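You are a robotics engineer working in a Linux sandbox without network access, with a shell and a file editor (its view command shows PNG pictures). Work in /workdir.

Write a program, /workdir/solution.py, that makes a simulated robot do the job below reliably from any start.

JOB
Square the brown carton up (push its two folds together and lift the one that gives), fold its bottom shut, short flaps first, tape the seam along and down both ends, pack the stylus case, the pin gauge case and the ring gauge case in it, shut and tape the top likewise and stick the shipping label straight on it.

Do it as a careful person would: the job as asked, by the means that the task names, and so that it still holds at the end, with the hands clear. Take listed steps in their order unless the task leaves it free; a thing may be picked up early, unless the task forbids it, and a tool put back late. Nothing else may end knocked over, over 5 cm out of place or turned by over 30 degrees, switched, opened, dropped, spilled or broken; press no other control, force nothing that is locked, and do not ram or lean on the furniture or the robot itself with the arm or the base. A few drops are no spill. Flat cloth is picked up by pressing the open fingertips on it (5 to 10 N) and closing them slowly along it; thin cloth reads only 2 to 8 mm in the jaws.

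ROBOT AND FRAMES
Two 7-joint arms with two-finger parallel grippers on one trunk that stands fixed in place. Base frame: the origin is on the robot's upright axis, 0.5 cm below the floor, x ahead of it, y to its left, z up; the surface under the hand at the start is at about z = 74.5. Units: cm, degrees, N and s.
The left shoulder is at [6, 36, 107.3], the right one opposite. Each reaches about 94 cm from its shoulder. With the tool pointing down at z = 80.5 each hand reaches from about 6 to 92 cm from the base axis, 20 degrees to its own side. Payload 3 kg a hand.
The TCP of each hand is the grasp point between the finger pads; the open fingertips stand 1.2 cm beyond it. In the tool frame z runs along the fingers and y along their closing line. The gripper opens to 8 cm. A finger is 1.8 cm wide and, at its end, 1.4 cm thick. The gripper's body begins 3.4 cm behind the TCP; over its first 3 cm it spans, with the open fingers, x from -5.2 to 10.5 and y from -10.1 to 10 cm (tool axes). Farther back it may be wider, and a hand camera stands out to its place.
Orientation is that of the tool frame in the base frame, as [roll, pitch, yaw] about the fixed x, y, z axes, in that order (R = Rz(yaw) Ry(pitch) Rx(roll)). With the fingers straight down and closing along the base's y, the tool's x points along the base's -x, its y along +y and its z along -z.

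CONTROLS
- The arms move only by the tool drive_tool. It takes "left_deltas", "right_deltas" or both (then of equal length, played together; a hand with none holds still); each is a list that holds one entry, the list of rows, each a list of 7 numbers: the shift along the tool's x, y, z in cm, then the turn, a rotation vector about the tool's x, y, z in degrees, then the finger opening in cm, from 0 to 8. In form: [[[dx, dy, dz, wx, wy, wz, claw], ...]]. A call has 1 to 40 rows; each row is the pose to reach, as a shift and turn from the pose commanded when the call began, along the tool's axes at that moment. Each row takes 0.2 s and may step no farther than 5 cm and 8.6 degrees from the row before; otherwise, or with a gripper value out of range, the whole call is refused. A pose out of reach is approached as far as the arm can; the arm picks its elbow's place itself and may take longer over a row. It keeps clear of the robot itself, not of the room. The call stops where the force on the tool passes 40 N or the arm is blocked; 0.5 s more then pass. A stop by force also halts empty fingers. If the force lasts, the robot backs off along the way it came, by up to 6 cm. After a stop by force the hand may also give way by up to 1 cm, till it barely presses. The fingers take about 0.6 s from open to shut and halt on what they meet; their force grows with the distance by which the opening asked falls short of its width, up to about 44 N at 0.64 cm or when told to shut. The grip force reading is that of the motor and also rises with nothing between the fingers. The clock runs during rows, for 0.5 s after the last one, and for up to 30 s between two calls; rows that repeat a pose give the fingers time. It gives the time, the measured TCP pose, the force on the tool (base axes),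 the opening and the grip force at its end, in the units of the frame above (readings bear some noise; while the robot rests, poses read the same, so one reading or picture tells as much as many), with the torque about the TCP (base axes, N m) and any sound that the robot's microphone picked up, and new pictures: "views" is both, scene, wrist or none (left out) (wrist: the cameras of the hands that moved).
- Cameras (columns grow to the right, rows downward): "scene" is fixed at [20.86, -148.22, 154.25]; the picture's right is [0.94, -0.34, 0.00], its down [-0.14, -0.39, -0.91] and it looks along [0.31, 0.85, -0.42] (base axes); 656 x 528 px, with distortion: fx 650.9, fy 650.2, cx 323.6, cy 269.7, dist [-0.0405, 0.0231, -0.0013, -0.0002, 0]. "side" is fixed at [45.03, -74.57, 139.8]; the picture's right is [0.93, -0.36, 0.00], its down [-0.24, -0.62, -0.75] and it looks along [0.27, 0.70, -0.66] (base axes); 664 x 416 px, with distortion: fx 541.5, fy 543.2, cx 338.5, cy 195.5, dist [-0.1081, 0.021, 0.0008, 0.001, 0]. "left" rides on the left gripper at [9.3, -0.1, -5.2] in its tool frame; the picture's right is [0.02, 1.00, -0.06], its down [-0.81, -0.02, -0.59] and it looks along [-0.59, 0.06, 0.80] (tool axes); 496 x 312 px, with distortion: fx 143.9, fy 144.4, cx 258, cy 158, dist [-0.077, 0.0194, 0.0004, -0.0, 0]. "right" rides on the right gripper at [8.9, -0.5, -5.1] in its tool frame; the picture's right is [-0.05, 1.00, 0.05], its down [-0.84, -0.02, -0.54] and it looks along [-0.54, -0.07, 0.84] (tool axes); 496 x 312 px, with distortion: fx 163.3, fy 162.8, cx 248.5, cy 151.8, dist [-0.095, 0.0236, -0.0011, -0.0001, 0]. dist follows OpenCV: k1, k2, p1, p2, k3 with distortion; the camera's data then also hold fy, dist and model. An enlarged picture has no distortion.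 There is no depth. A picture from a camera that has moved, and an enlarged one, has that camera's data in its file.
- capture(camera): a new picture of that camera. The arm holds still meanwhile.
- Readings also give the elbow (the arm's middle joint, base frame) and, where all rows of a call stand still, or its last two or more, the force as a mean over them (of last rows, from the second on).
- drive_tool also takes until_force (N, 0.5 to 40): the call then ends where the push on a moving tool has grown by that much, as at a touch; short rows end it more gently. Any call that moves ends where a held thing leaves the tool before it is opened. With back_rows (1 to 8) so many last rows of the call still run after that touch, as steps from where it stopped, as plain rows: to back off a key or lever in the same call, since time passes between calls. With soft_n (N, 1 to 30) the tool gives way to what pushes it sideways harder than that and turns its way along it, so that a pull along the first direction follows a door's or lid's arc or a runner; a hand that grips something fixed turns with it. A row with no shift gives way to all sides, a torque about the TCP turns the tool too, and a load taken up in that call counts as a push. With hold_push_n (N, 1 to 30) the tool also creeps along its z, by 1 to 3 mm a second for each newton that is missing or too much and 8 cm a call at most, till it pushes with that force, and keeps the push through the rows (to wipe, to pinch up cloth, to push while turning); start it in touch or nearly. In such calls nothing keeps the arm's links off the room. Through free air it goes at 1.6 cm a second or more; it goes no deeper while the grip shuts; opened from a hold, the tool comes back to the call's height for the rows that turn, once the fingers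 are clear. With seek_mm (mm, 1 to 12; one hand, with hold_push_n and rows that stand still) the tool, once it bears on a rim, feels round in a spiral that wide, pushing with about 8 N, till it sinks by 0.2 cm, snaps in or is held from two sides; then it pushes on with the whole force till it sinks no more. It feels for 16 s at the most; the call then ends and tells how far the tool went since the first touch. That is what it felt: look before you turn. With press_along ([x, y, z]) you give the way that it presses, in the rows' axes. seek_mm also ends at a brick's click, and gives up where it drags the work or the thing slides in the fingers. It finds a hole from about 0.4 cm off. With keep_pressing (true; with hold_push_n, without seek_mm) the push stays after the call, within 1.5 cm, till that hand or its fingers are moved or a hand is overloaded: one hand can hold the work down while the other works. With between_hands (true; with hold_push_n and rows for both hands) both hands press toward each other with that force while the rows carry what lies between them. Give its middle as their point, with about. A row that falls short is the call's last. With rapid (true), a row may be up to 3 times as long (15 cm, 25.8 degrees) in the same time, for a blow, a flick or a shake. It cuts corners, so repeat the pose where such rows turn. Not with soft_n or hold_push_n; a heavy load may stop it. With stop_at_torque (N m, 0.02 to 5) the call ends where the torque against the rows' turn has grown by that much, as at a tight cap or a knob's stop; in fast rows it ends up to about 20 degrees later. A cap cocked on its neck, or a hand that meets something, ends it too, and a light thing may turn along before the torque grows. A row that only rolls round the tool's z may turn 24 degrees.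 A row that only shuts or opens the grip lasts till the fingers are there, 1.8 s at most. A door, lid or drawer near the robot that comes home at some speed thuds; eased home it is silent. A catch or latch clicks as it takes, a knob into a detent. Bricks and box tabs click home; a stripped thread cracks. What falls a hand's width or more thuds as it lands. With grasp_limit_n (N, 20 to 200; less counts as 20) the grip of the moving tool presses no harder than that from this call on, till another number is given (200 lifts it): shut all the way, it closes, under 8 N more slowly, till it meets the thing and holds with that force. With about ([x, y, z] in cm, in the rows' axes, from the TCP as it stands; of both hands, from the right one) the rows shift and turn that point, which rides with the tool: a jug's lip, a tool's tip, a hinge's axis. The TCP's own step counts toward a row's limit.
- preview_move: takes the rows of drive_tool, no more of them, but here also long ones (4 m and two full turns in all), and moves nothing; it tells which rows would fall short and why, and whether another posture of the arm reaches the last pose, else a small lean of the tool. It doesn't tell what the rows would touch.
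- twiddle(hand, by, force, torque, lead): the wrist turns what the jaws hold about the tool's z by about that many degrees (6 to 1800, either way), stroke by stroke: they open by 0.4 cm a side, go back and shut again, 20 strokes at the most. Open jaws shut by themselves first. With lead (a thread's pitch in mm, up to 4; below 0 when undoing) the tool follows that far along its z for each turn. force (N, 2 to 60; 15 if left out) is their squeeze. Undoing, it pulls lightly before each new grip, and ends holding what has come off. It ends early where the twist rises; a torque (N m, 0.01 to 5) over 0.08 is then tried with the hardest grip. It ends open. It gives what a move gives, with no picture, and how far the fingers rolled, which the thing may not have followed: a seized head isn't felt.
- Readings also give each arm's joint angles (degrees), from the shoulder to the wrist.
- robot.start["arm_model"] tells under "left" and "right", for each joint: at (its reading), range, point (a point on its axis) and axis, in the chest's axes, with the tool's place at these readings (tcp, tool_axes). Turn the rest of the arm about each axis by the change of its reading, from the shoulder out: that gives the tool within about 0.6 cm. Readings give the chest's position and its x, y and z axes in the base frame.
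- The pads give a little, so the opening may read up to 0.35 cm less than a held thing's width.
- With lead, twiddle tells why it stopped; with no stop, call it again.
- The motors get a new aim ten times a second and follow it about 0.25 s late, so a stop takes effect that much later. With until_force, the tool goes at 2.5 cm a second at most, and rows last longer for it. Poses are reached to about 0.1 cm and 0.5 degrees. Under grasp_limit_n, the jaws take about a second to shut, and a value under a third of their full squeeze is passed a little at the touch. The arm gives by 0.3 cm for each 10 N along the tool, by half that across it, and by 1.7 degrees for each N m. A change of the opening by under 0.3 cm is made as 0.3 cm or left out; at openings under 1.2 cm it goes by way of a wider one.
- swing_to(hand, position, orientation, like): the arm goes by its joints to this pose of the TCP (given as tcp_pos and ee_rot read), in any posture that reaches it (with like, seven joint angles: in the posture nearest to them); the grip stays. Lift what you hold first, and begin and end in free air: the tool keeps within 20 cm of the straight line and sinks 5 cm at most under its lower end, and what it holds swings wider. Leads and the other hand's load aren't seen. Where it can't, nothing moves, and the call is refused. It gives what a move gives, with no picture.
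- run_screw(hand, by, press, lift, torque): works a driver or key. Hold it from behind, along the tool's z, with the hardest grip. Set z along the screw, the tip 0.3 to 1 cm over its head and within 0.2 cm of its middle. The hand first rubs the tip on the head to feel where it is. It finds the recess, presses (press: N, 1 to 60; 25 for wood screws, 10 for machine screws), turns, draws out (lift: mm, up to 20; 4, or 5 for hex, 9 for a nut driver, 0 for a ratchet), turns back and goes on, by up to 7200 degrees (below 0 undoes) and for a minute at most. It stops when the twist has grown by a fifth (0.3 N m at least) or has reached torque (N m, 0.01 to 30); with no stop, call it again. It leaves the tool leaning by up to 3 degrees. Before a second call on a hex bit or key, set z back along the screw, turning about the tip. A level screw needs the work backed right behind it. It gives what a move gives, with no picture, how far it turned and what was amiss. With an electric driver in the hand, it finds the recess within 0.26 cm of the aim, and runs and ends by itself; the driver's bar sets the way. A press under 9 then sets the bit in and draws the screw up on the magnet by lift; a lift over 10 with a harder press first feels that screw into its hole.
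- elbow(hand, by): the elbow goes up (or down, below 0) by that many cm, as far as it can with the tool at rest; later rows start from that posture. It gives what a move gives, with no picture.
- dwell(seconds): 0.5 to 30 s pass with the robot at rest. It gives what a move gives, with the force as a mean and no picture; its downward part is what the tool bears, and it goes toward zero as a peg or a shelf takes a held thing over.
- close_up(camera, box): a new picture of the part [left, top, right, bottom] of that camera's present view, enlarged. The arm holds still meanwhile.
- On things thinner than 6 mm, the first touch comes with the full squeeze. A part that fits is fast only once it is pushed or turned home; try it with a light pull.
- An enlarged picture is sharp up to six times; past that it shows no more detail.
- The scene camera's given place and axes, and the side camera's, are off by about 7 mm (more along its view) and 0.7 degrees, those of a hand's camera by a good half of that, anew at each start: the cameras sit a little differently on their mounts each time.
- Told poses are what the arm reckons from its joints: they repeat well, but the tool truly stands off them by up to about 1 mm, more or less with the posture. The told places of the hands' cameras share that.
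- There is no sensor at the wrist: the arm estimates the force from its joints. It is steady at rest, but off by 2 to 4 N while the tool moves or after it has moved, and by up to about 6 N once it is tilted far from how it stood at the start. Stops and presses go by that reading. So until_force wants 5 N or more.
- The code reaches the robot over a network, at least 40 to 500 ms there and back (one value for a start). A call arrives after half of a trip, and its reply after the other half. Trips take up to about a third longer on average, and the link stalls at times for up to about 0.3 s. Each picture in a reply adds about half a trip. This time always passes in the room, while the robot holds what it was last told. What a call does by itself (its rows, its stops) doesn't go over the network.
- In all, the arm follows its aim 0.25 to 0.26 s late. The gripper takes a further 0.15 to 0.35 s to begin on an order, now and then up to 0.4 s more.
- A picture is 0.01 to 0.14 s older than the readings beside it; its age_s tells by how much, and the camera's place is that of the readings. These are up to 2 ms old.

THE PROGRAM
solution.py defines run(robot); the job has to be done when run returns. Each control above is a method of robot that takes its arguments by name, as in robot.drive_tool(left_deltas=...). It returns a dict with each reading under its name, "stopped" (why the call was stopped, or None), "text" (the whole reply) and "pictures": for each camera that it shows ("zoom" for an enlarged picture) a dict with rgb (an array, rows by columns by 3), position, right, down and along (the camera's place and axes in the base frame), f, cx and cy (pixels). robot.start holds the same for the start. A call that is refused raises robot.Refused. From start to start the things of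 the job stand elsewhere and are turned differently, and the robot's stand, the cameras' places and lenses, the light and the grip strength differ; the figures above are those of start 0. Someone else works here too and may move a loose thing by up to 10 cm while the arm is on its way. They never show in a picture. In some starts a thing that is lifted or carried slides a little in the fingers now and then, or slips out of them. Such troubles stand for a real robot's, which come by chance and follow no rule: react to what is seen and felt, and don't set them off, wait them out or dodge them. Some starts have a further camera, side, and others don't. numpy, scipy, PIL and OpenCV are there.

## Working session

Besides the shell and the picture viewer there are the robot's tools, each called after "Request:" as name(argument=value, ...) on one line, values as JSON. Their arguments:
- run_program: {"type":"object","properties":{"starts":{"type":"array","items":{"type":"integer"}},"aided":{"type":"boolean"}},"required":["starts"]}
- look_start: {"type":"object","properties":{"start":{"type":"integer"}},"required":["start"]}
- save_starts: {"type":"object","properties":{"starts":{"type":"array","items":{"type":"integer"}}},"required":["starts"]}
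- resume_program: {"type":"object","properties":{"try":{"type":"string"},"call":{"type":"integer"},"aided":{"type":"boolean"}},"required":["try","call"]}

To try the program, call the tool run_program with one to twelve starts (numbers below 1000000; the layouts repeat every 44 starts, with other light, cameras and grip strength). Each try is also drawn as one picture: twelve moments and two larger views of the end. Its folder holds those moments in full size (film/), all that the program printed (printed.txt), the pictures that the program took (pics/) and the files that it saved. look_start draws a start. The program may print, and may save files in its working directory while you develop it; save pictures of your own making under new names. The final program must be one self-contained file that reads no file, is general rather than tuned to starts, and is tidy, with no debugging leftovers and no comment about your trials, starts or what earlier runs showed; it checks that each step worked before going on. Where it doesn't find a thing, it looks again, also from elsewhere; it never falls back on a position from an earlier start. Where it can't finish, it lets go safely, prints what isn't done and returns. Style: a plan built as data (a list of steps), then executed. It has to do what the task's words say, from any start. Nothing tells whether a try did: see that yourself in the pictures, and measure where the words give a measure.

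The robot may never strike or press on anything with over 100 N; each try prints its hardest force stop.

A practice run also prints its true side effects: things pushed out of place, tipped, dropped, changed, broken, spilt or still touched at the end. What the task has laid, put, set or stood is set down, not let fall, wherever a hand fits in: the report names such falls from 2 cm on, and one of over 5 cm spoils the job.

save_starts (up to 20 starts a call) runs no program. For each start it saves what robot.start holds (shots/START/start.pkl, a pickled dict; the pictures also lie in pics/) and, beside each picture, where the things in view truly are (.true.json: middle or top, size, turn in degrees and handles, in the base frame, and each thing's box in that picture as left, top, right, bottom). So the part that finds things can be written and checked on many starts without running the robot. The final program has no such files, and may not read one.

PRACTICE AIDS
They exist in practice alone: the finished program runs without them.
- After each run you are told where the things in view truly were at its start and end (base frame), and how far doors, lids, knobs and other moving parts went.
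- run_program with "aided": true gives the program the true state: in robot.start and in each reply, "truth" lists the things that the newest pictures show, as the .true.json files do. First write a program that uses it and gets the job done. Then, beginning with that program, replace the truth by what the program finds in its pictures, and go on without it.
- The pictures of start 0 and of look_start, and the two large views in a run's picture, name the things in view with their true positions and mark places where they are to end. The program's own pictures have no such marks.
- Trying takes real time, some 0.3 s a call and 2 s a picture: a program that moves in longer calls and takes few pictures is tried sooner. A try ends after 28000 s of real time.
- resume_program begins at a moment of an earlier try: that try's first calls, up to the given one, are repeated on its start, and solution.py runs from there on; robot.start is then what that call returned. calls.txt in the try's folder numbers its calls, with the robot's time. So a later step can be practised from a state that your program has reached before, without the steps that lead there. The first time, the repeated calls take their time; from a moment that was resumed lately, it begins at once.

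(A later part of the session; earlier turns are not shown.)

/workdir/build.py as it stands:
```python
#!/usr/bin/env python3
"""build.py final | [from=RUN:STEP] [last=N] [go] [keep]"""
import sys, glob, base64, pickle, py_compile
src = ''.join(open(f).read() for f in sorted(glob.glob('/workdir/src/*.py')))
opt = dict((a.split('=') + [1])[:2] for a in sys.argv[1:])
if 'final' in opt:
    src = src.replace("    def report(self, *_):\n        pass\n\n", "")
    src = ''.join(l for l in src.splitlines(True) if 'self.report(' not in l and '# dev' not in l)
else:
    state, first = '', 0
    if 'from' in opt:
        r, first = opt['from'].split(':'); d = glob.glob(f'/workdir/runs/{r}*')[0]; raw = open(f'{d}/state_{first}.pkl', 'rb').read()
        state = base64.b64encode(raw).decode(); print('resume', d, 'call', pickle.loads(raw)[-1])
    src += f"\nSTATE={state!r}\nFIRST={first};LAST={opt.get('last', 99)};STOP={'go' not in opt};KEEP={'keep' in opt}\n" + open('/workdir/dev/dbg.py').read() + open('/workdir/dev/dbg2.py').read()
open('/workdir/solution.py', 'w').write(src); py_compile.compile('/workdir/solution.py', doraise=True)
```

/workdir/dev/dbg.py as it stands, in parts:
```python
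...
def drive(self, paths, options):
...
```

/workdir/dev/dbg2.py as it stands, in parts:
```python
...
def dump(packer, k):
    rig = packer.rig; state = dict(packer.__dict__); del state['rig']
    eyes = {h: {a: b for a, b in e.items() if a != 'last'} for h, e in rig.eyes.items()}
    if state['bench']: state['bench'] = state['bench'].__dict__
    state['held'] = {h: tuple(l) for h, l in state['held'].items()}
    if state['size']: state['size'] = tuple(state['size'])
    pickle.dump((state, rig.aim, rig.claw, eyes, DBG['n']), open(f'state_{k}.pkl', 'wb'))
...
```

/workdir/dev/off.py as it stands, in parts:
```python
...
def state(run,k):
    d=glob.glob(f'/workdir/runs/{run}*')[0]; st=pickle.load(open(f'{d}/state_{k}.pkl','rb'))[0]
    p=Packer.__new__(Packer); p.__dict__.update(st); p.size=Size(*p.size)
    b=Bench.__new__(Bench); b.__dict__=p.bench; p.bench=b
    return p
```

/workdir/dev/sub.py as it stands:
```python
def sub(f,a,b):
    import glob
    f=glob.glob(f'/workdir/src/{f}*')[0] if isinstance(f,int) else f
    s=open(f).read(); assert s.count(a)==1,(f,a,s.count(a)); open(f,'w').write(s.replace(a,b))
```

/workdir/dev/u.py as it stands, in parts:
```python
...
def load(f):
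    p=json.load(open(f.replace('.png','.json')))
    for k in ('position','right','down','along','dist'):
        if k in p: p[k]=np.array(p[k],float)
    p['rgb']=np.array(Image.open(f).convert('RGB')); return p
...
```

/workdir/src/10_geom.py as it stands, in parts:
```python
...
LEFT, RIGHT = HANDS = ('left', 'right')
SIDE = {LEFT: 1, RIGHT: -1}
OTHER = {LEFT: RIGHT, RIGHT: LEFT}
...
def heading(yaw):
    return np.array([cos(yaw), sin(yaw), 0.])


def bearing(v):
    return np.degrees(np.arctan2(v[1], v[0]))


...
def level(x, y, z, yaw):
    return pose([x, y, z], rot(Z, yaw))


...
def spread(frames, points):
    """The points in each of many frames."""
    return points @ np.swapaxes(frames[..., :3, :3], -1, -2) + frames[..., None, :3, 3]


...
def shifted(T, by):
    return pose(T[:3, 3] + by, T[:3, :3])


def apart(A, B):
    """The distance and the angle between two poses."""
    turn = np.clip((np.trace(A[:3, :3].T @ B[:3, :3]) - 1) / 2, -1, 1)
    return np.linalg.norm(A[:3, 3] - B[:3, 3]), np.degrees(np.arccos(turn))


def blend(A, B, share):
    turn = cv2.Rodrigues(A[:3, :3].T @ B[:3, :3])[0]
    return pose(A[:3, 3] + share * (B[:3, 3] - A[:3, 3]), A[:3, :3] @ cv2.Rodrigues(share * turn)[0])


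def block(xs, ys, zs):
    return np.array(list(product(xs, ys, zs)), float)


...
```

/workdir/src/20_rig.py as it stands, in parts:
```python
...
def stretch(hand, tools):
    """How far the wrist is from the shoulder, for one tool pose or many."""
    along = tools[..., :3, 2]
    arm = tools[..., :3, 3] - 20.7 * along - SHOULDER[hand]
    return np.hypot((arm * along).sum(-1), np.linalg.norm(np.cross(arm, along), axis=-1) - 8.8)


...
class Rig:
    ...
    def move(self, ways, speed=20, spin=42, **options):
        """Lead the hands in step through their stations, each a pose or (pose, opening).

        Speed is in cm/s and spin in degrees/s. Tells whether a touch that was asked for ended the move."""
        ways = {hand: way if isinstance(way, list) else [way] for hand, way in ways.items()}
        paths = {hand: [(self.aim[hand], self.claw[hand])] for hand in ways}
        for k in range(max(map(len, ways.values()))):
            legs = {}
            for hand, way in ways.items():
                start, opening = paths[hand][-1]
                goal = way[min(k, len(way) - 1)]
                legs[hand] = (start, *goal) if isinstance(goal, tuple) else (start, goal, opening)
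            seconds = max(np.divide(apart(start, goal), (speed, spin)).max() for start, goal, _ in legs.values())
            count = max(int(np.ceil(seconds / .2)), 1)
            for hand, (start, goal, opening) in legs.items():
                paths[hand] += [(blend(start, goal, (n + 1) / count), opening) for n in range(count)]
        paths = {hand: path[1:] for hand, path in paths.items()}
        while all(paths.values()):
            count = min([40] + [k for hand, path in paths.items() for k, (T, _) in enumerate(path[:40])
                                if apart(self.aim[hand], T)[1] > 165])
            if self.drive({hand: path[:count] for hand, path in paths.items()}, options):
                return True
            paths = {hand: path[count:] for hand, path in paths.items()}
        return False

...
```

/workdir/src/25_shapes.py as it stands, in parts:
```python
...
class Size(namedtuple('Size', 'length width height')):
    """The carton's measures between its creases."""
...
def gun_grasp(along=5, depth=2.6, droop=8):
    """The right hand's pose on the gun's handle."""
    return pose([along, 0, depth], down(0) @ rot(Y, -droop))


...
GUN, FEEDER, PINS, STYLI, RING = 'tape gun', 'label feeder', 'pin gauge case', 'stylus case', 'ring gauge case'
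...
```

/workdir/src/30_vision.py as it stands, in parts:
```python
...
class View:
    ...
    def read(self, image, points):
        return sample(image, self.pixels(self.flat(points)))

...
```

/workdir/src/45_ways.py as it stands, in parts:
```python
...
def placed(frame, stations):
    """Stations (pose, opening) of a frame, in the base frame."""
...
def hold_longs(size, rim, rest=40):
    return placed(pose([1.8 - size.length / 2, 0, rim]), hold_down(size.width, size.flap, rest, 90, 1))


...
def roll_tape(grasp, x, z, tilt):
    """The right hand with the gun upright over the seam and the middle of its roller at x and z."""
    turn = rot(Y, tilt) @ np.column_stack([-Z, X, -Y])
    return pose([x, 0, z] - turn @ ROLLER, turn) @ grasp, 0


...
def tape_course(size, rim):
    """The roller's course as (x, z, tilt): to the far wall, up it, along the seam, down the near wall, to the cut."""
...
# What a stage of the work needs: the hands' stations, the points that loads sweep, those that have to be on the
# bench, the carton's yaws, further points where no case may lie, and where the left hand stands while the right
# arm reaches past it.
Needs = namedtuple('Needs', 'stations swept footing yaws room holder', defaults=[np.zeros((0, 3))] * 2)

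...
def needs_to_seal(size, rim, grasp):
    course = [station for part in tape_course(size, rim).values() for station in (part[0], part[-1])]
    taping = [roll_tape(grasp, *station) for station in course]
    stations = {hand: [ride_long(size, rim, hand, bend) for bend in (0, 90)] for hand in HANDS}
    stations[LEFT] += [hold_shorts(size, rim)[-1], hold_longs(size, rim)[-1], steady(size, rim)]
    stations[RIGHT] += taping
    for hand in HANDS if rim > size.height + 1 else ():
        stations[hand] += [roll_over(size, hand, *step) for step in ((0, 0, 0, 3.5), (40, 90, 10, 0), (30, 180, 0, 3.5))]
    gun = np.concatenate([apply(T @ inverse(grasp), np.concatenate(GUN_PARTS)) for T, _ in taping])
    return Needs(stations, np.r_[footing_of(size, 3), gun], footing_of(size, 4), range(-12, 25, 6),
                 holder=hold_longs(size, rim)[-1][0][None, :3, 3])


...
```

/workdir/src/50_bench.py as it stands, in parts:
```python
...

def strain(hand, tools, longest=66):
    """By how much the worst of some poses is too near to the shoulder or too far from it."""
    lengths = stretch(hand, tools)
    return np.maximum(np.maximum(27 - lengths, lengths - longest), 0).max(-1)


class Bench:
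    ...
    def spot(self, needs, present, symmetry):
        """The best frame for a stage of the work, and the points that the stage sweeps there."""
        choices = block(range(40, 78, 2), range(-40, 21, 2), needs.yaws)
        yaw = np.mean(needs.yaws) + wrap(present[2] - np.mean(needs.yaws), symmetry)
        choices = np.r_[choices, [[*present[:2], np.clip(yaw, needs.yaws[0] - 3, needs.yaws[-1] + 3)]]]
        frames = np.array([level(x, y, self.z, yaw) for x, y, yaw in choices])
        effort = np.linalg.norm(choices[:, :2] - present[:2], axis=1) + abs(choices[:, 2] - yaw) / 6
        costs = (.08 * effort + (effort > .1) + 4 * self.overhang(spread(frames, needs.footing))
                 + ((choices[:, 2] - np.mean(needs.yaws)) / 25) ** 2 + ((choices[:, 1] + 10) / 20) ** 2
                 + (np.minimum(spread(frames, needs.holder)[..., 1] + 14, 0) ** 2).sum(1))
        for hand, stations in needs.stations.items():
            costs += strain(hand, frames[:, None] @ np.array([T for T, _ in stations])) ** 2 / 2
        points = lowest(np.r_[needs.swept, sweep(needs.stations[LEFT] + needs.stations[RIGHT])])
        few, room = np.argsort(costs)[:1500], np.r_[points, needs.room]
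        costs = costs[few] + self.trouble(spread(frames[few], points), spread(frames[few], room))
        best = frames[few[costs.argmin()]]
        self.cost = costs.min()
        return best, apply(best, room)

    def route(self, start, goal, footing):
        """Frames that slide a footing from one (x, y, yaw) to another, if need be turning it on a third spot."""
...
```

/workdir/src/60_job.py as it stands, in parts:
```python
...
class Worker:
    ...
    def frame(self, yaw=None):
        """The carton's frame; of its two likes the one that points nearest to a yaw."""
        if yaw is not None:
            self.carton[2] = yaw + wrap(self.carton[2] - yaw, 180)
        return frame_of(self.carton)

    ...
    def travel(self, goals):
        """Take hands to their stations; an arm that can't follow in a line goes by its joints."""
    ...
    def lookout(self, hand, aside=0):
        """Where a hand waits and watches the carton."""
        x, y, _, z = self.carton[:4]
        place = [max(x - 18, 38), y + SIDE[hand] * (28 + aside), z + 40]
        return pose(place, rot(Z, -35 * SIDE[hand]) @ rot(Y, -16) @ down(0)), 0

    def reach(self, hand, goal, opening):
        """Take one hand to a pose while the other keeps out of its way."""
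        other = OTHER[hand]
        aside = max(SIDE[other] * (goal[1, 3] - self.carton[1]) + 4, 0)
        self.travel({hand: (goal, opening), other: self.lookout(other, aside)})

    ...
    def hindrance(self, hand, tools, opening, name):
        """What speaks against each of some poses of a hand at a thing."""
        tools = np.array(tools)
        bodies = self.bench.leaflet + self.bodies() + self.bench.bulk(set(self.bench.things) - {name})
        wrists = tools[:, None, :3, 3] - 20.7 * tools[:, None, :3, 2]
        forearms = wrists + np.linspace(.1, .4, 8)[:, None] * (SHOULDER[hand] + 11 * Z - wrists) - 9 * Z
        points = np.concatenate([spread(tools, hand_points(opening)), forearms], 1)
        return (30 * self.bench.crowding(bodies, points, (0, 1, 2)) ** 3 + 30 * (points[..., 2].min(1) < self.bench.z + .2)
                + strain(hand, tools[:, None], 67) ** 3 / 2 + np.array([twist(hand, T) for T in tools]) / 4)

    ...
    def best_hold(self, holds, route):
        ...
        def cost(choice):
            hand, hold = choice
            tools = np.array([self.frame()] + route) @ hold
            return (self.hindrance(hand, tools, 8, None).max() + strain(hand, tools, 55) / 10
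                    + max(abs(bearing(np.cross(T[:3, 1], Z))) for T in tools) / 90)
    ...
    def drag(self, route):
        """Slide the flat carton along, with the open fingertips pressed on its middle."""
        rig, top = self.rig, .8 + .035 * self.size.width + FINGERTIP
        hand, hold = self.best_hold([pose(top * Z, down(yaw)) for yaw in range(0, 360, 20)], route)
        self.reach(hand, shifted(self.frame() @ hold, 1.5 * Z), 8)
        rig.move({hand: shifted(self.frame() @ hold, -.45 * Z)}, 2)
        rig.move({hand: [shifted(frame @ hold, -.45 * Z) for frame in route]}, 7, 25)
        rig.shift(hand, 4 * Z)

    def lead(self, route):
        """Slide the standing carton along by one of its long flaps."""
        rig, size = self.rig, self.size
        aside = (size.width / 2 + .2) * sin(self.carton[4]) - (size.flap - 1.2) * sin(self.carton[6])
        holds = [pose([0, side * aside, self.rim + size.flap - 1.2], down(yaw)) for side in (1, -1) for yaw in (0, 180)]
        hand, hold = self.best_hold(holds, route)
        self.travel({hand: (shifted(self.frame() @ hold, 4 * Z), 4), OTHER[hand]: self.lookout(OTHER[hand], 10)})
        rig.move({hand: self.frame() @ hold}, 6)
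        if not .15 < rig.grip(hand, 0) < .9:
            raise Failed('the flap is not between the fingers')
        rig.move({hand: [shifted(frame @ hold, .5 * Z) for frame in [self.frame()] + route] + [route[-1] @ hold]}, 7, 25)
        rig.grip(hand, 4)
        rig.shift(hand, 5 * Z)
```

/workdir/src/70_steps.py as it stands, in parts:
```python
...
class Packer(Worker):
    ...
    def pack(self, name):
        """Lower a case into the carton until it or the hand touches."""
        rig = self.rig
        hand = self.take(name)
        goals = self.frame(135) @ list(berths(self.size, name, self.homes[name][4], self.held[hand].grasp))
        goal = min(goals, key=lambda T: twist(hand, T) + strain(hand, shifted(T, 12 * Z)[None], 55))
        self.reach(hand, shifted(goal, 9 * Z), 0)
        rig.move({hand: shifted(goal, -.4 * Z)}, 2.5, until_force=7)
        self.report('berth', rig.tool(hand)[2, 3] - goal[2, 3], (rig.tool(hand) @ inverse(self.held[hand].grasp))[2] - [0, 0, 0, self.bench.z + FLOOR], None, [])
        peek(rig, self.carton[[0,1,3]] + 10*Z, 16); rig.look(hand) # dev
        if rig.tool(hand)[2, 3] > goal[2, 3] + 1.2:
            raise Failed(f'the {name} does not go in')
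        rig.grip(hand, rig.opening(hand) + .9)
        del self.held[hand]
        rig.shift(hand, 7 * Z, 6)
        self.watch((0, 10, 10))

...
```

```bash
cd /workdir && ls dev && cat dev/off.py | head -40 && cat dev/kin.py | head -60
```

```text
c1.py
dbg.py
dbg2.py
e1.py
e2.py
e3.py
e4.py
f1.py
f2.py
f3.py
g1.py
kin.py
l1.py
l2.py
lib0.py
off.py
pk.py
prev.py
prev2.py
s1.py
s2.py
s3.py
s4.py
s5.py
sub.py
t1.py
t2.py
t3.py
t4.py
t5.py
u.py
v1.py
import sys,glob,json,pickle,time
sys.path.insert(0,'/workdir/dev')
from PIL import Image
import u
for f in sorted(glob.glob('/workdir/src/*.py')): exec(compile(open(f).read(),f,'exec'))
np.set_printoptions(precision=2,suppress=True,linewidth=200)
def start_view(i,h):
    s=pickle.load(open(f'/workdir/shots/{i}/start.pkl','rb'))
    T=pose(s[h+'_tcp_pos'],Rotation.from_euler('xyz',s[h+'_ee_rot'],degrees=True).as_matrix())
    v=View(s['pictures'][h],T,8,{'mount':np.zeros(6)})
    v.balance(block(range(40,85),range(-70,20),(74,)))
    return v
def draw(v,bodies,im=None,col=(0,255,0),k=1):
    im=cv2.resize(np.uint8(v.picture['rgb']*(.6+.4*v.clear[...,None])),None,fx=k,fy=k,interpolation=cv2.INTER_CUBIC) if im is None else im
    if bodies:
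        a,b,s,n=outline(bodies,v);c=np.concatenate(bodies)
        for p in v.pixels(v.flat(c[a]+s*(c[b]-c[a]))):
            if abs(p).max()<5000: cv2.circle(im,tuple(int(x) for x in (p+.5)*k),1,col,-1)
    return im
def crop(v,im,P,k,size=160):
    p=(v.pixels(v.flat(P))+.5)*k;c=(p.min(0)+p.max(0))/2;r=np.ptp(p,axis=0).max()*.7
    s=size/2/r
    return cv2.warpAffine(im,np.array([[s,0,size/2-s*c[0]],[0,s,size/2-s*c[1]]]),(size,size))
def sheet(ims,cols,f='/tmp/m.png'):
    h=max(i.shape[0] for i in ims);w=max(i.shape[1] for i in ims)
    out=np.zeros((h*((len(ims)-1)//cols+1),w*cols,3),np.uint8)
    for n,i in enumerate(ims):
        if i.ndim==2: i=np.dstack([i]*3)
        out[n//cols*h:n//cols*h+i.shape[0],n%cols*w:n%cols*w+i.shape[1]]=i
    Image.fromarray(out).save(f)
def rep(f):
    what,state,size,rim,prior,values,vs,truth=pickle.load(open(f,'rb')); views=[]
    for pic,tool,clear,eye in vs:
        v=View(pic,tool,0,eye); v.clear=np.float32(clear); views.append(v)
    return dict(what=what,state=state,size=size and Size(*size),rim=rim,prior=prior,values=values,views=views,truth=truth)
def state(run,k):
    d=glob.glob(f'/workdir/runs/{run}*')[0]; st=pickle.load(open(f'{d}/state_{k}.pkl','rb'))[0]
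    p=Packer.__new__(Packer); p.__dict__.update(st); p.size=Size(*p.size)
    b=Bench.__new__(Bench); b.__dict__=p.bench; p.bench=b
    return p
import numpy as np
from scipy.spatial.transform import Rotation as Rot
LO=np.array([-164,-99,-164,6,-164,-33,-209.]); HI=np.array([164,99,164,174,164,179,119.])
SH={'left':np.array([6,36,107.3]),'right':np.array([6,-36,107.3])}
SG={'right':np.ones(7),'left':np.array([-1,1,-1,1,-1,1,-1.])}
HOME=np.array([0,0,0,120,0,60,0.])
OFF=np.array([[0,0,0],[0,0,0],[0,0,31.6],[8.25,0,0],[-8.25,0,38.4],[0,0,0],[-8.8,0,0]],float)
def chain(h,q):
    p=SH[h].copy();R=np.eye(3);P=[];A=[];Rs=[]
    sg=SG[h]
    for i,a in enumerate(np.radians(q)*sg):
        p=p+R@OFF[i];c,s=np.cos(a),np.sin(a)
        R=R@(np.array([[c,0,s],[0,1,0],[-s,0,c]]) if i%2 else np.array([[c,-s,0],[s,c,0],[0,0,1]]))
        P.append(p);A.append(sg[i]*R[:,1 if i%2 else 2]);Rs.append(R)
    T=np.eye(4);T[:3,:3]=R;T[:3,3]=p+20.7*R[:,2]
    return T,np.array(P),np.array(A),Rs
def ik(h,T,q,it=30,pull=0.,home=HOME):
    q=np.array(q,float)
    for k in range(it):
        F,P,A,_=chain(h,q)
        e=np.r_[(T[:3,3]-F[:3,3])/30,Rot.from_matrix(T[:3,:3]@F[:3,:3].T).as_rotvec()]
        J=np.vstack([np.cross(A,F[:3,3]-P).T/30,A.T])
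        Ji=J.T@np.linalg.inv(J@J.T+1e-3*np.eye(6))
        d=np.degrees(Ji@e)
        if pull and k<it-6:
            gq=(home-q)*np.array([1,1,1,.3,.5,.3,.1])+2*np.maximum(0,LO+25-q)-2*np.maximum(0,q-HI+25)
            d+=pull*(np.eye(7)-Ji@J)@gq
        elif np.linalg.norm(e)<1e-3: break
        q=np.clip(q+d*min(1,20/(np.abs(d).max()+1e-9)),LO,HI)
    return q,np.linalg.norm(e)*30
def margin(q): return np.minimum(q-LO,HI-q).min()
def follow(h,Ts,q=HOME,pull=.1,show=True):
    from lib0 import blend,gap
    A=chain(h,q)[0]
    for B in Ts:
        d,a=gap(A,B);n=max(1,int(max(d/5,a/10)));worst=0;m=999
        for k in range(n):
            q,e=ik(h,blend(A,B,(k+1)/n),q,12,pull);worst=max(worst,e);m=min(m,margin(q))
        A=B;P=chain(h,q)[1]
        if show: print(h,'q',q.round(0),'err %.1f margin %.0f'%(worst,m),'elbow',P[3].round(0),'wrist',P[5].round(0))
    return q
```

```bash
cd /workdir && cat dev/u.py | head -30; python3 - <<'E'
import sys; sys.path.insert(0,'dev')
import u, json, glob
f=glob.glob('shots/2/**/*scene*.true.json',recursive=True)[0]
T=json.load(open(f)); 
T=T if isinstance(T,list) else T.get('things',T)
for t in T: print({k:v for k,v in t.items() if k not in('box',)} if 'label' in t['name'] or 'leaf' in t['name'] or 'feeder' in t['name'] else t['name'])
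E
```

```text
import json, numpy as np, cv2, glob, pickle
from PIL import Image
from lib0 import *
def load(f):
    p=json.load(open(f.replace('.png','.json')))
    for k in ('position','right','down','along','dist'):
        if k in p: p[k]=np.array(p[k],float)
    p['rgb']=np.array(Image.open(f).convert('RGB')); return p
def rays(pic,uv):
    uv=np.asarray(uv,float).reshape(-1,1,2)
    K=np.array([[pic['f'],0,pic['cx']],[0,pic.get('fy',pic['f']),pic['cy']],[0,0,1]])
    xy=cv2.undistortPoints(uv,K,pic.get('dist')).reshape(-1,2)
    return xy[:,:1]*pic['right']+xy[:,1:]*pic['down']+pic['along']
def onz(pic,uv,z):
    d=rays(pic,uv); return pic['position']+d*((z-pic['position'][2])/d[:,2])[:,None]
def tri(obs):
    A=np.zeros((3,3));b=np.zeros(3)
    for pic,uv in obs:
        d=unit(rays(pic,uv)[0]);M=np.eye(3)-np.outer(d,d);A+=M;b+=M@pic['position']
    return np.linalg.solve(A,b)
def ortho(pic,o,u,v,w,h,res,grid=True):
    a,b=np.meshgrid(np.arange(w[0],w[1],1/res),np.arange(h[1],h[0],-1/res))
    uv=project(pic,o+a[...,None]*u+b[...,None]*v).astype(np.float32)
    im=cv2.remap(pic['rgb'],uv[...,0],uv[...,1],cv2.INTER_CUBIC)
    if grid:
      for x in range(int(w[0]),int(w[1])+1):
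        for y in range(int(h[0]),int(h[1])+1):
            cv2.circle(im,(int((x-w[0])*res),int((h[1]-y)*res)),2 if x%5==0 and y%5==0 else 1,(255,255,0),-1)
        cv2.putText(im,str(x),(int((x-w[0])*res)-6,12),0,.35,(0,255,0))
      for y in range(int(h[0]),int(h[1])+1): cv2.putText(im,str(y),(0,int((h[1]-y)*res)+3),0,.35,(0,255,0))
brown carton
stylus case
brown carton inside
pin gauge case
ring gauge case
{'name': 'shipping label', 'centre': [86.7, 12.5, 82.4], 'size': [7.6, 11.4, 0.0], 'yaw': -100.0, 'tilt': 0, 'foot_top_z': [82.3, 82.4]}
brown carton back bottom flap
brown carton right bottom flap
brown carton back wall
brown carton right wall
brown carton front bottom flap
brown carton left bottom flap
brown carton back top flap
brown carton right top flap
brown carton left wall
brown carton front top flap
```

```bash
cd /workdir && cat > dev/lay.py <<'E'
import json,glob
def layout(i):
    out={}
    for f in glob.glob(f'/workdir/shots/{i}/**/*.true.json',recursive=True):
        T=json.load(open(f)); T=T if isinstance(T,list) else T.get('things',T)
        for t in T: out[t['name']]=t
    return out
E
python3 - <<'E'
import sys; sys.path.insert(0,'/workdir/dev')
from lay import *
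print(sorted(n for n in layout(2) if 'brown' not in n))
s=''
for i in range(40):
    L=layout(i); l=L['shipping label']; c=L['brown carton']; g=[t for n,t in L.items() if 'gun' in n][0]
    p=lambda t:'%3.0f,%3.0f,%4.0f'%(*t.get('centre',t.get('top'))[:2],t['yaw'])
    s+=f'{i:2d} L {p(l)} C {p(c)} G {p(g)}'+('\n' if i%2 else '  |  ')
print(s)
E
```

```text
['pin gauge case', 'ring gauge case', 'shipping label', 'stylus case']Traceback (most recent call last):
  File "<stdin>", line 6, in <module>
IndexError: list index out of range
```

```bash
cd /workdir && python3 - <<'E'
import sys; sys.path.insert(0,'/workdir/dev')
from lay import *
s=''
for i in range(40):
    L=layout(i); l=L['shipping label']; c=L['brown carton']
    p=lambda t:'%3.0f,%3.0f,%4.0f'%(*t.get('centre',t.get('top'))[:2],t['yaw'])
    s+=f'{i:2d} L {p(l)} C {p(c)}'+('\n' if i%3==2 else ' | ')
print(s)
E
```

```text
Traceback (most recent call last):
  File "<stdin>", line 5, in <module>
KeyError: 'brown carton'
```

```bash
cd /workdir && python3 - <<'E'
import sys; sys.path.insert(0,'/workdir/dev')
from lay import *
s=''
for i in range(40):
    L=layout(i); l=L['shipping label']
    p=lambda t:'%3.0f,%3.0f,%4.0f'%(*t.get('centre',t.get('top'))[:2],t['yaw'])
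    s+=f'{i:2d} {p(l)}'+('\n' if i%6==5 else ' | ')
print(s)
E
```

```text
 0  76, 18, -68 |  1  76, 39, -48 |  2  87, 12,-100 |  3  83, 30, -47 |  4  68, 30, -83 |  5  88, 18,-100
 6  77, 12, -93 |  7  79, 16, -68 |  8  85, 17, -96 |  9  84, 21, -98 | 10  82, 12,-114 | 11  79, 20, -67
12  84,  8, -95 | 13  80, 23, -92 | 14  76, 26, -77 | 15  86, 14,-117 | 16  83, 29, -56 | 17  88, 16, -72
18  72, 18, -79 | 19  77, 24,-106 | 20  68, 29, -62 | 21  76,  5,-102 | 22  70, 24, -77 | 23  82, 19, -59
24  74, 23, -99 | 25  77,  6,-117 | 26  78,  4, -94 | 27  82, 14, -86 | 28  65, 26, -52 | 29  88, 14, -89
30  75, 14, -93 | 31  88, 26, -90 | 32  83, 13,-124 | 33  90, 15, -73 | 34  71, 18,-111 | 35  82,  3,-108
36  79, 29, -98 | 37  81, 29, -49 | 38  75, 42, -72 | 39  80, -6, -97 | 
```

```bash
cd /workdir && python3 - <<'E'
exec(open('dev/sub.py').read())
sub(45,"""# bench, the carton's yaws, further points where no case may lie, and where the left hand stands while the right
# arm reaches past it.
Needs = namedtuple('Needs', 'stations swept footing yaws room holder', defaults=[np.zeros((0, 3))] * 2)""",
"""# bench, the carton's yaws, further points where no case may lie, the places in y at which the arms keep clear of
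# each other, and how little and how far an arm may be stretched.
Needs = namedtuple('Needs', 'stations swept footing yaws room ys reach',
                   defaults=[np.zeros((0, 3)), range(-40, 21, 2), (27, 66)])""")
sub(45,"""                 holder=hold_longs(size, rim)[-1][0][None, :3, 3])""","""                 ys=range(-10, 3, 2), reach=(20, 68))""")
sub(50,'''def strain(hand, tools, longest=66):''','''def strain(hand, tools, shortest, longest):''')
sub(50,"np.maximum(27 - lengths","np.maximum(shortest - lengths")
sub(50,"block(range(40, 78, 2), range(-40, 21, 2), needs.yaws)","block(range(40, 78, 2), needs.ys, needs.yaws)")
sub(50,"""        choices = np.r_[choices, [[*present[:2], np.clip(yaw, needs.yaws[0] - 3, needs.yaws[-1] + 3)]]]""",
"""        choices = np.r_[choices, [np.clip([*present[:2], yaw], choices[0] - [0, 0, 3], choices[-1] + [0, 0, 3])]]""")
sub(50,""" + ((choices[:, 1] + 10) / 20) ** 2
                 + (np.minimum(spread(frames, needs.holder)[..., 1] + 14, 0) ** 2).sum(1))""",""" + ((choices[:, 1] + 10) / 20) ** 2)""")
sub(50,"np.array([T for T, _ in stations])) ** 2 / 2","np.array([T for T, _ in stations]), *needs.reach) ** 2 / 2")
sub(60,"strain(hand, tools[:, None], 67)","strain(hand, tools[:, None], 27, 67)")
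sub(60,"strain(hand, tools, 55)","strain(hand, tools, 27, 55)")
sub(70,"[None], 55)","[None], 27, 55)")
sub(60,'''        """Slide the flat carton along, with the open fingertips pressed on its middle."""''','''        """Slide the flat carton along, with the open fingertips pressed on its middle.

        It only follows a turn while it slides, so it is turned in small circles."""''')
sub(60,"""        rig.move({hand: [shifted(frame @ hold, -.45 * Z) for frame in route]}, 7, 25)
""","""        frames = [blend(A, B, share) for A, B in zip([self.frame()] + route, route)
                  for share in np.linspace(0, 1, int(apart(A, B)[1] / 2.5) + 2)[1:]]
        frames = [shifted(frame, heading(22 * apart(self.frame(), frame)[1]) - X) for frame in frames] + route[-1:]
        rig.move({hand: [shifted(frame @ hold, -.45 * Z) for frame in frames]}, 7, 25)
""")
sub(60,"""        self.travel({hand: (shifted(self.frame() @ hold, 4 * Z), 4), OTHER[hand]: self.lookout(OTHER[hand], 10)})
""","""        self.reach(hand, shifted(self.frame() @ hold, 4 * Z), 4, route)
""")
sub(60,"self.reach(hand, shifted(self.frame() @ hold, 1.5 * Z), 8)","self.reach(hand, shifted(self.frame() @ hold, 1.5 * Z), 8, route)")
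sub(60,'''    def reach(self, hand, goal, opening):
        """Take one hand to a pose while the other keeps out of its way."""
        other = OTHER[hand]
        aside = max(SIDE[other] * (goal[1, 3] - self.carton[1]) + 4, 0)
''','''    def reach(self, hand, goal, opening, route=()):
        """Take one hand to a pose, while the other keeps out of its way and clear of a route of the carton."""
        other = OTHER[hand]
        across = [goal[1, 3]] + [frame[1, 3] + 6 * SIDE[other] for frame in route]
        aside = max(0, *(SIDE[other] * (y - self.carton[1]) + 4 for y in across))
''')
sub(20,"""            if self.drive({hand: path[:count] for hand, path in paths.items()}, options):
                return True
            paths = {hand: path[count:] for hand, path in paths.items()}
""","""            if self.drive({hand: path[:count] for hand, path in paths.items()}, options):
                return True
            paths = {hand: path[count - 1:] if path[count:] else [] for hand, path in paths.items()}
""")
sub('build.py',"d = glob.glob(f'/workdir/runs/{r}*')[0]","d = min(glob.glob(f'/workdir/runs/{r}*'), key=len)")
sub('dev/off.py',"d=glob.glob(f'/workdir/runs/{run}*')[0]","d=min(glob.glob(f'/workdir/runs/{run}*'),key=len)")
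E
cat > /tmp/a.py <<'E'
exec(open('/workdir/dev/off.py').read())
from lay import layout
p=state('096_start2',5); b=p.bench
for n in list(b.things):
    if n!=FEEDER: del b.things[n]
b.leaflet=[]
out=[]
for i in (0,4,6,20,21,25,26,28,34,35,39):
    l=layout(i)['shipping label']; f=heading(l['yaw']+90); c=np.array(l['centre'])+2.4*f
    b.things[FEEDER]=np.array([c[0],c[1],l['yaw'],b.z,1])
    s=f'{i} {c[:2].round()}'
    for size in (Size(17.5,13,9),Size(21,15,10)):
        for rim,pres in ((size.flap+size.height,(60,-15,90)),(size.height+.2,(55,-10,90))):
            T,_=b.spot(needs_to_seal(size,rim,gun_grasp()),np.array(pres,float),180)
            s+=' | %.0f,%.0f,%.0f c%.1f'%(*T[:2,3],bearing(T[:,0]),b.cost); out.append((tuple(size),rim,*T[:2,3],round(bearing(T[:,0]))))
    print(s)
pickle.dump(sorted(set(out)),open('/tmp/spots.pkl','wb'))
E
python3 /tmp/a.py
```

```text
0 [79. 18.] | 54,-10,18 c2.8 | 56,-10,12 c2.2 | 54,-10,24 c3.0 | 56,-10,18 c2.3
4 [70. 30.] | 54,-10,18 c2.8 | 56,-10,12 c2.2 | 54,-10,24 c3.0 | 56,-10,18 c2.3
6 [80. 12.] | 54,-10,18 c2.8 | 56,-10,12 c2.2 | 54,-10,24 c3.0 | 56,-10,18 c2.3
20 [70. 30.] | 54,-10,18 c2.8 | 56,-10,12 c2.2 | 56,-10,18 c2.7 | 56,-10,18 c2.3
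21 [79.  5.] | 54,-10,18 c2.8 | 52,-6,-12 c3.3 | 54,-10,24 c3.0 | 54,-10,24 c2.5
25 [79.  5.] | 54,-8,18 c2.9 | 56,-10,-12 c3.0 | 54,-10,24 c3.0 | 54,-10,18 c2.3
26 [80.  3.] | 54,-10,18 c2.8 | 48,-10,24 c3.0 | 54,-10,24 c3.0 | 54,-10,18 c2.3
28 [67. 28.] | 54,-10,24 c3.0 | 56,-10,12 c2.2 | 56,-10,18 c4.2 | 56,-10,18 c2.3
34 [73. 17.] | 50,-8,24 c4.9 | 56,-10,12 c2.2 | 52,-2,24 c5.4 | 56,-10,18 c2.3
35 [84.  2.] | 58,-10,18 c2.6 | 52,-10,18 c2.4 | 56,-10,18 c2.7 | 56,-10,18 c2.3
39 [83. -6.] | 58,-10,12 c2.5 | 50,-10,24 c2.8 | 56,-10,18 c2.7 | 56,-10,18 c2.3
```

```bash
cd /workdir && tail -32 solution.py | cut -c1-250
```

```text
    packers = []
    def keep(self, robot): init(self, robot); packers.append(self)
    Packer.__init__ = keep
    try:
        _run(robot); dump(packers[0], DBG.get('step', 98) + 1); log(f"== end (call {DBG['n']})")
    except KeyboardInterrupt: pass
    except Exception: log('!! crash', traceback.format_exc()[-600:])
    if KEEP: pickle.dump(DBG, open('data.pkl', 'wb'))
def x(self):
    import re
    rig, size, out = self.rig, Size(20, 14.4, 9.6), {}
    park = {h: (pose([25, 62*SIDE[h], 120], down(0)), 0) for h in HANDS}
    def pv(hand, way):
        try: text = rig.robot.preview_move(**{hand + '_deltas': rows(rig.aim[hand], way)})['text']
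        except Exception as e: return repr(e)
        return text
    rig.move(park)
    grid = list(product((-12, 0, 12, 24), range(-16, 13, 4), range(44, 65, 4)))
    rig.move({RIGHT: [(pose([45,-30,120], down(0)),0), placed(level(52,-4,74.5,6), show_gun(size, gun_grasp()))]})
    log(rig.reading['right_joint angles'])
    for yaw, y, x in grid:
        for k, rim in enumerate((9.8, 17)):
            way = [roll_tape(gun_grasp(), *s) for part in tape_course(size, rim).values() for s in part]
            out['R', k, yaw, y, x] = pv(RIGHT, placed(level(x, y, 74.5, yaw), way))
    rig.move({RIGHT: [(pose([45,-30,120], down(0)),0), park[RIGHT]]})
    rig.move({LEFT: (pose([38,22,114], rot(Z, -35) @ rot(Y, -16) @ down(0)),0)})
    for yaw, y, x in grid:
        for k, rim in enumerate((9.8, 17)):
            way = [moved(ride_long(size, rim, LEFT, 0), 6*Z)] + [ride_long(size, rim, LEFT, b) for b in (0, 30, 60, 90)] + [steady(size, rim), hold_longs(size, rim)[-1]]
            out['L', k, yaw, y, x] = pv(LEFT, placed(level(x, y, 74.5, yaw), way))
    pickle.dump(out, open('prev.pkl', 'wb'))
PLAN=[wrapped(2, Step('x', x))]
```

```bash
cd /workdir && cat > /tmp/a.py <<'E'
exec(open('/workdir/dev/off.py').read())
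import re
o=pickle.load(open('runs/097_start2/prev.pkl','rb')); size=Size(20,14.4,9.6)
print(o['R',0,12,-8,56][:400]); print(o['R',1,12,-8,56][:400])
for k,rim in enumerate((9.8,17)):
  print('rim',rim)
  for y in range(-12,5,4):
    s=f'{y:3d} '
    for yaw in (-12,0,12,24):
        for x in range(48,65,4):
            way=np.array([T for T,_ in placed(level(x,y,74.5,yaw),[roll_tape(gun_grasp(),*q) for part in tape_course(size,rim).values() for q in part])])
            st=stretch(RIGHT,way); t=o['R',k,yaw,y,x]
            bad='short' in t and not 'no row' in t.lower()
            s+='%2.0f-%2.0f%s '%(st.min(),st.max(),'*' if bad else ' ')
        s+='| '
    print(s)
E
python3 /tmp/a.py
```

```text
every row is in reach
right hand would fall short: row 12, 13 (row 12: joint 4 at its end (1 is at the shoulder); short by 0.6 cm and 1.0 degrees; another posture of the arm reaches the last pose)
rim 9.8
-12 13-48* 15-52* 17-56* 20-60  23-64  |  9-53* 11-57* 15-61* 18-64  22-68  | 11-57* 15-61* 18-65  22-69  26-73* | 19-60  22-64  26-68  29-72* 33-76* | 
 -8 17-48* 18-52* 20-56  23-60  25-64  | 11-53* 14-57  17-61  20-65  23-69  | 11-57* 15-61* 18-65  22-69  26-73* | 17-61  21-65  25-69  28-73* 32-77* | 
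 -4 20-49  22-53  24-57  26-61  28-65  | 15-54* 17-58  19-62  22-65  25-69  | 12-58* 16-62* 19-66  23-70  26-74* | 17-62  20-66  24-70  28-74* 32-78* | 
  0 24-50  25-54  27-58  29-62  31-65  | 18-55  20-59  22-62  24-66  27-70  | 15-59  17-63  21-67  24-71  28-75* | 17-64  21-67  24-71  28-75* 32-79* | 
  4 28-51* 29-55  31-59  33-63  35-66  | 22-56  23-60  25-64  27-67  30-71  | 18-61  20-64  23-68  26-72  29-76* | 18-65  22-69  25-72* 29-76* 33-80* | 
rim 17
-12 13-48* 14-52* 16-56  18-60  21-64  |  6-53*  9-57* 13-61* 16-65  20-69  |  9-57* 13-61* 16-65* 20-69  24-73* | 17-61* 21-65  24-69  28-73* 32-77* | 
 -8 16-49* 18-53  19-57  21-60  24-64  | 10-53* 12-57* 15-61  18-65  21-69  |  9-58* 12-62* 16-65* 20-69  24-73* | 15-62* 19-65  23-69  27-73* 31-77* | 
 -4 20-49* 22-53  23-57  25-61  27-65  | 14-54* 15-58  17-62  20-66  23-70  | 10-58* 13-62* 17-66  21-70  25-74* | 15-63* 19-66  22-70  26-74* 30-78* | 
  0 24-50* 25-54* 27-58  28-62  30-66  | 17-55  19-59  21-63  23-66  26-70  | 13-60* 15-63  19-67  22-71  26-75* | 15-64* 19-68  23-71  27-75* 30-79* | 
  4 27-51* 29-55* 31-59* 32-63  34-67  | 21-56  22-60  24-64  26-68  29-71  | 16-61  18-65  21-68  24-72  28-76* | 16-65* 20-69  23-73* 27-76* 31-80* | 
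```

```bash
cd /workdir && python3 - <<'E'
exec(open('dev/sub.py').read())
sub(45,"range(-12, 25, 6),","range(-6, 25, 6),")
sub(45,"reach=(20, 68)","reach=(21, 68)")
E
./build.py
```

```text
(no output)
```

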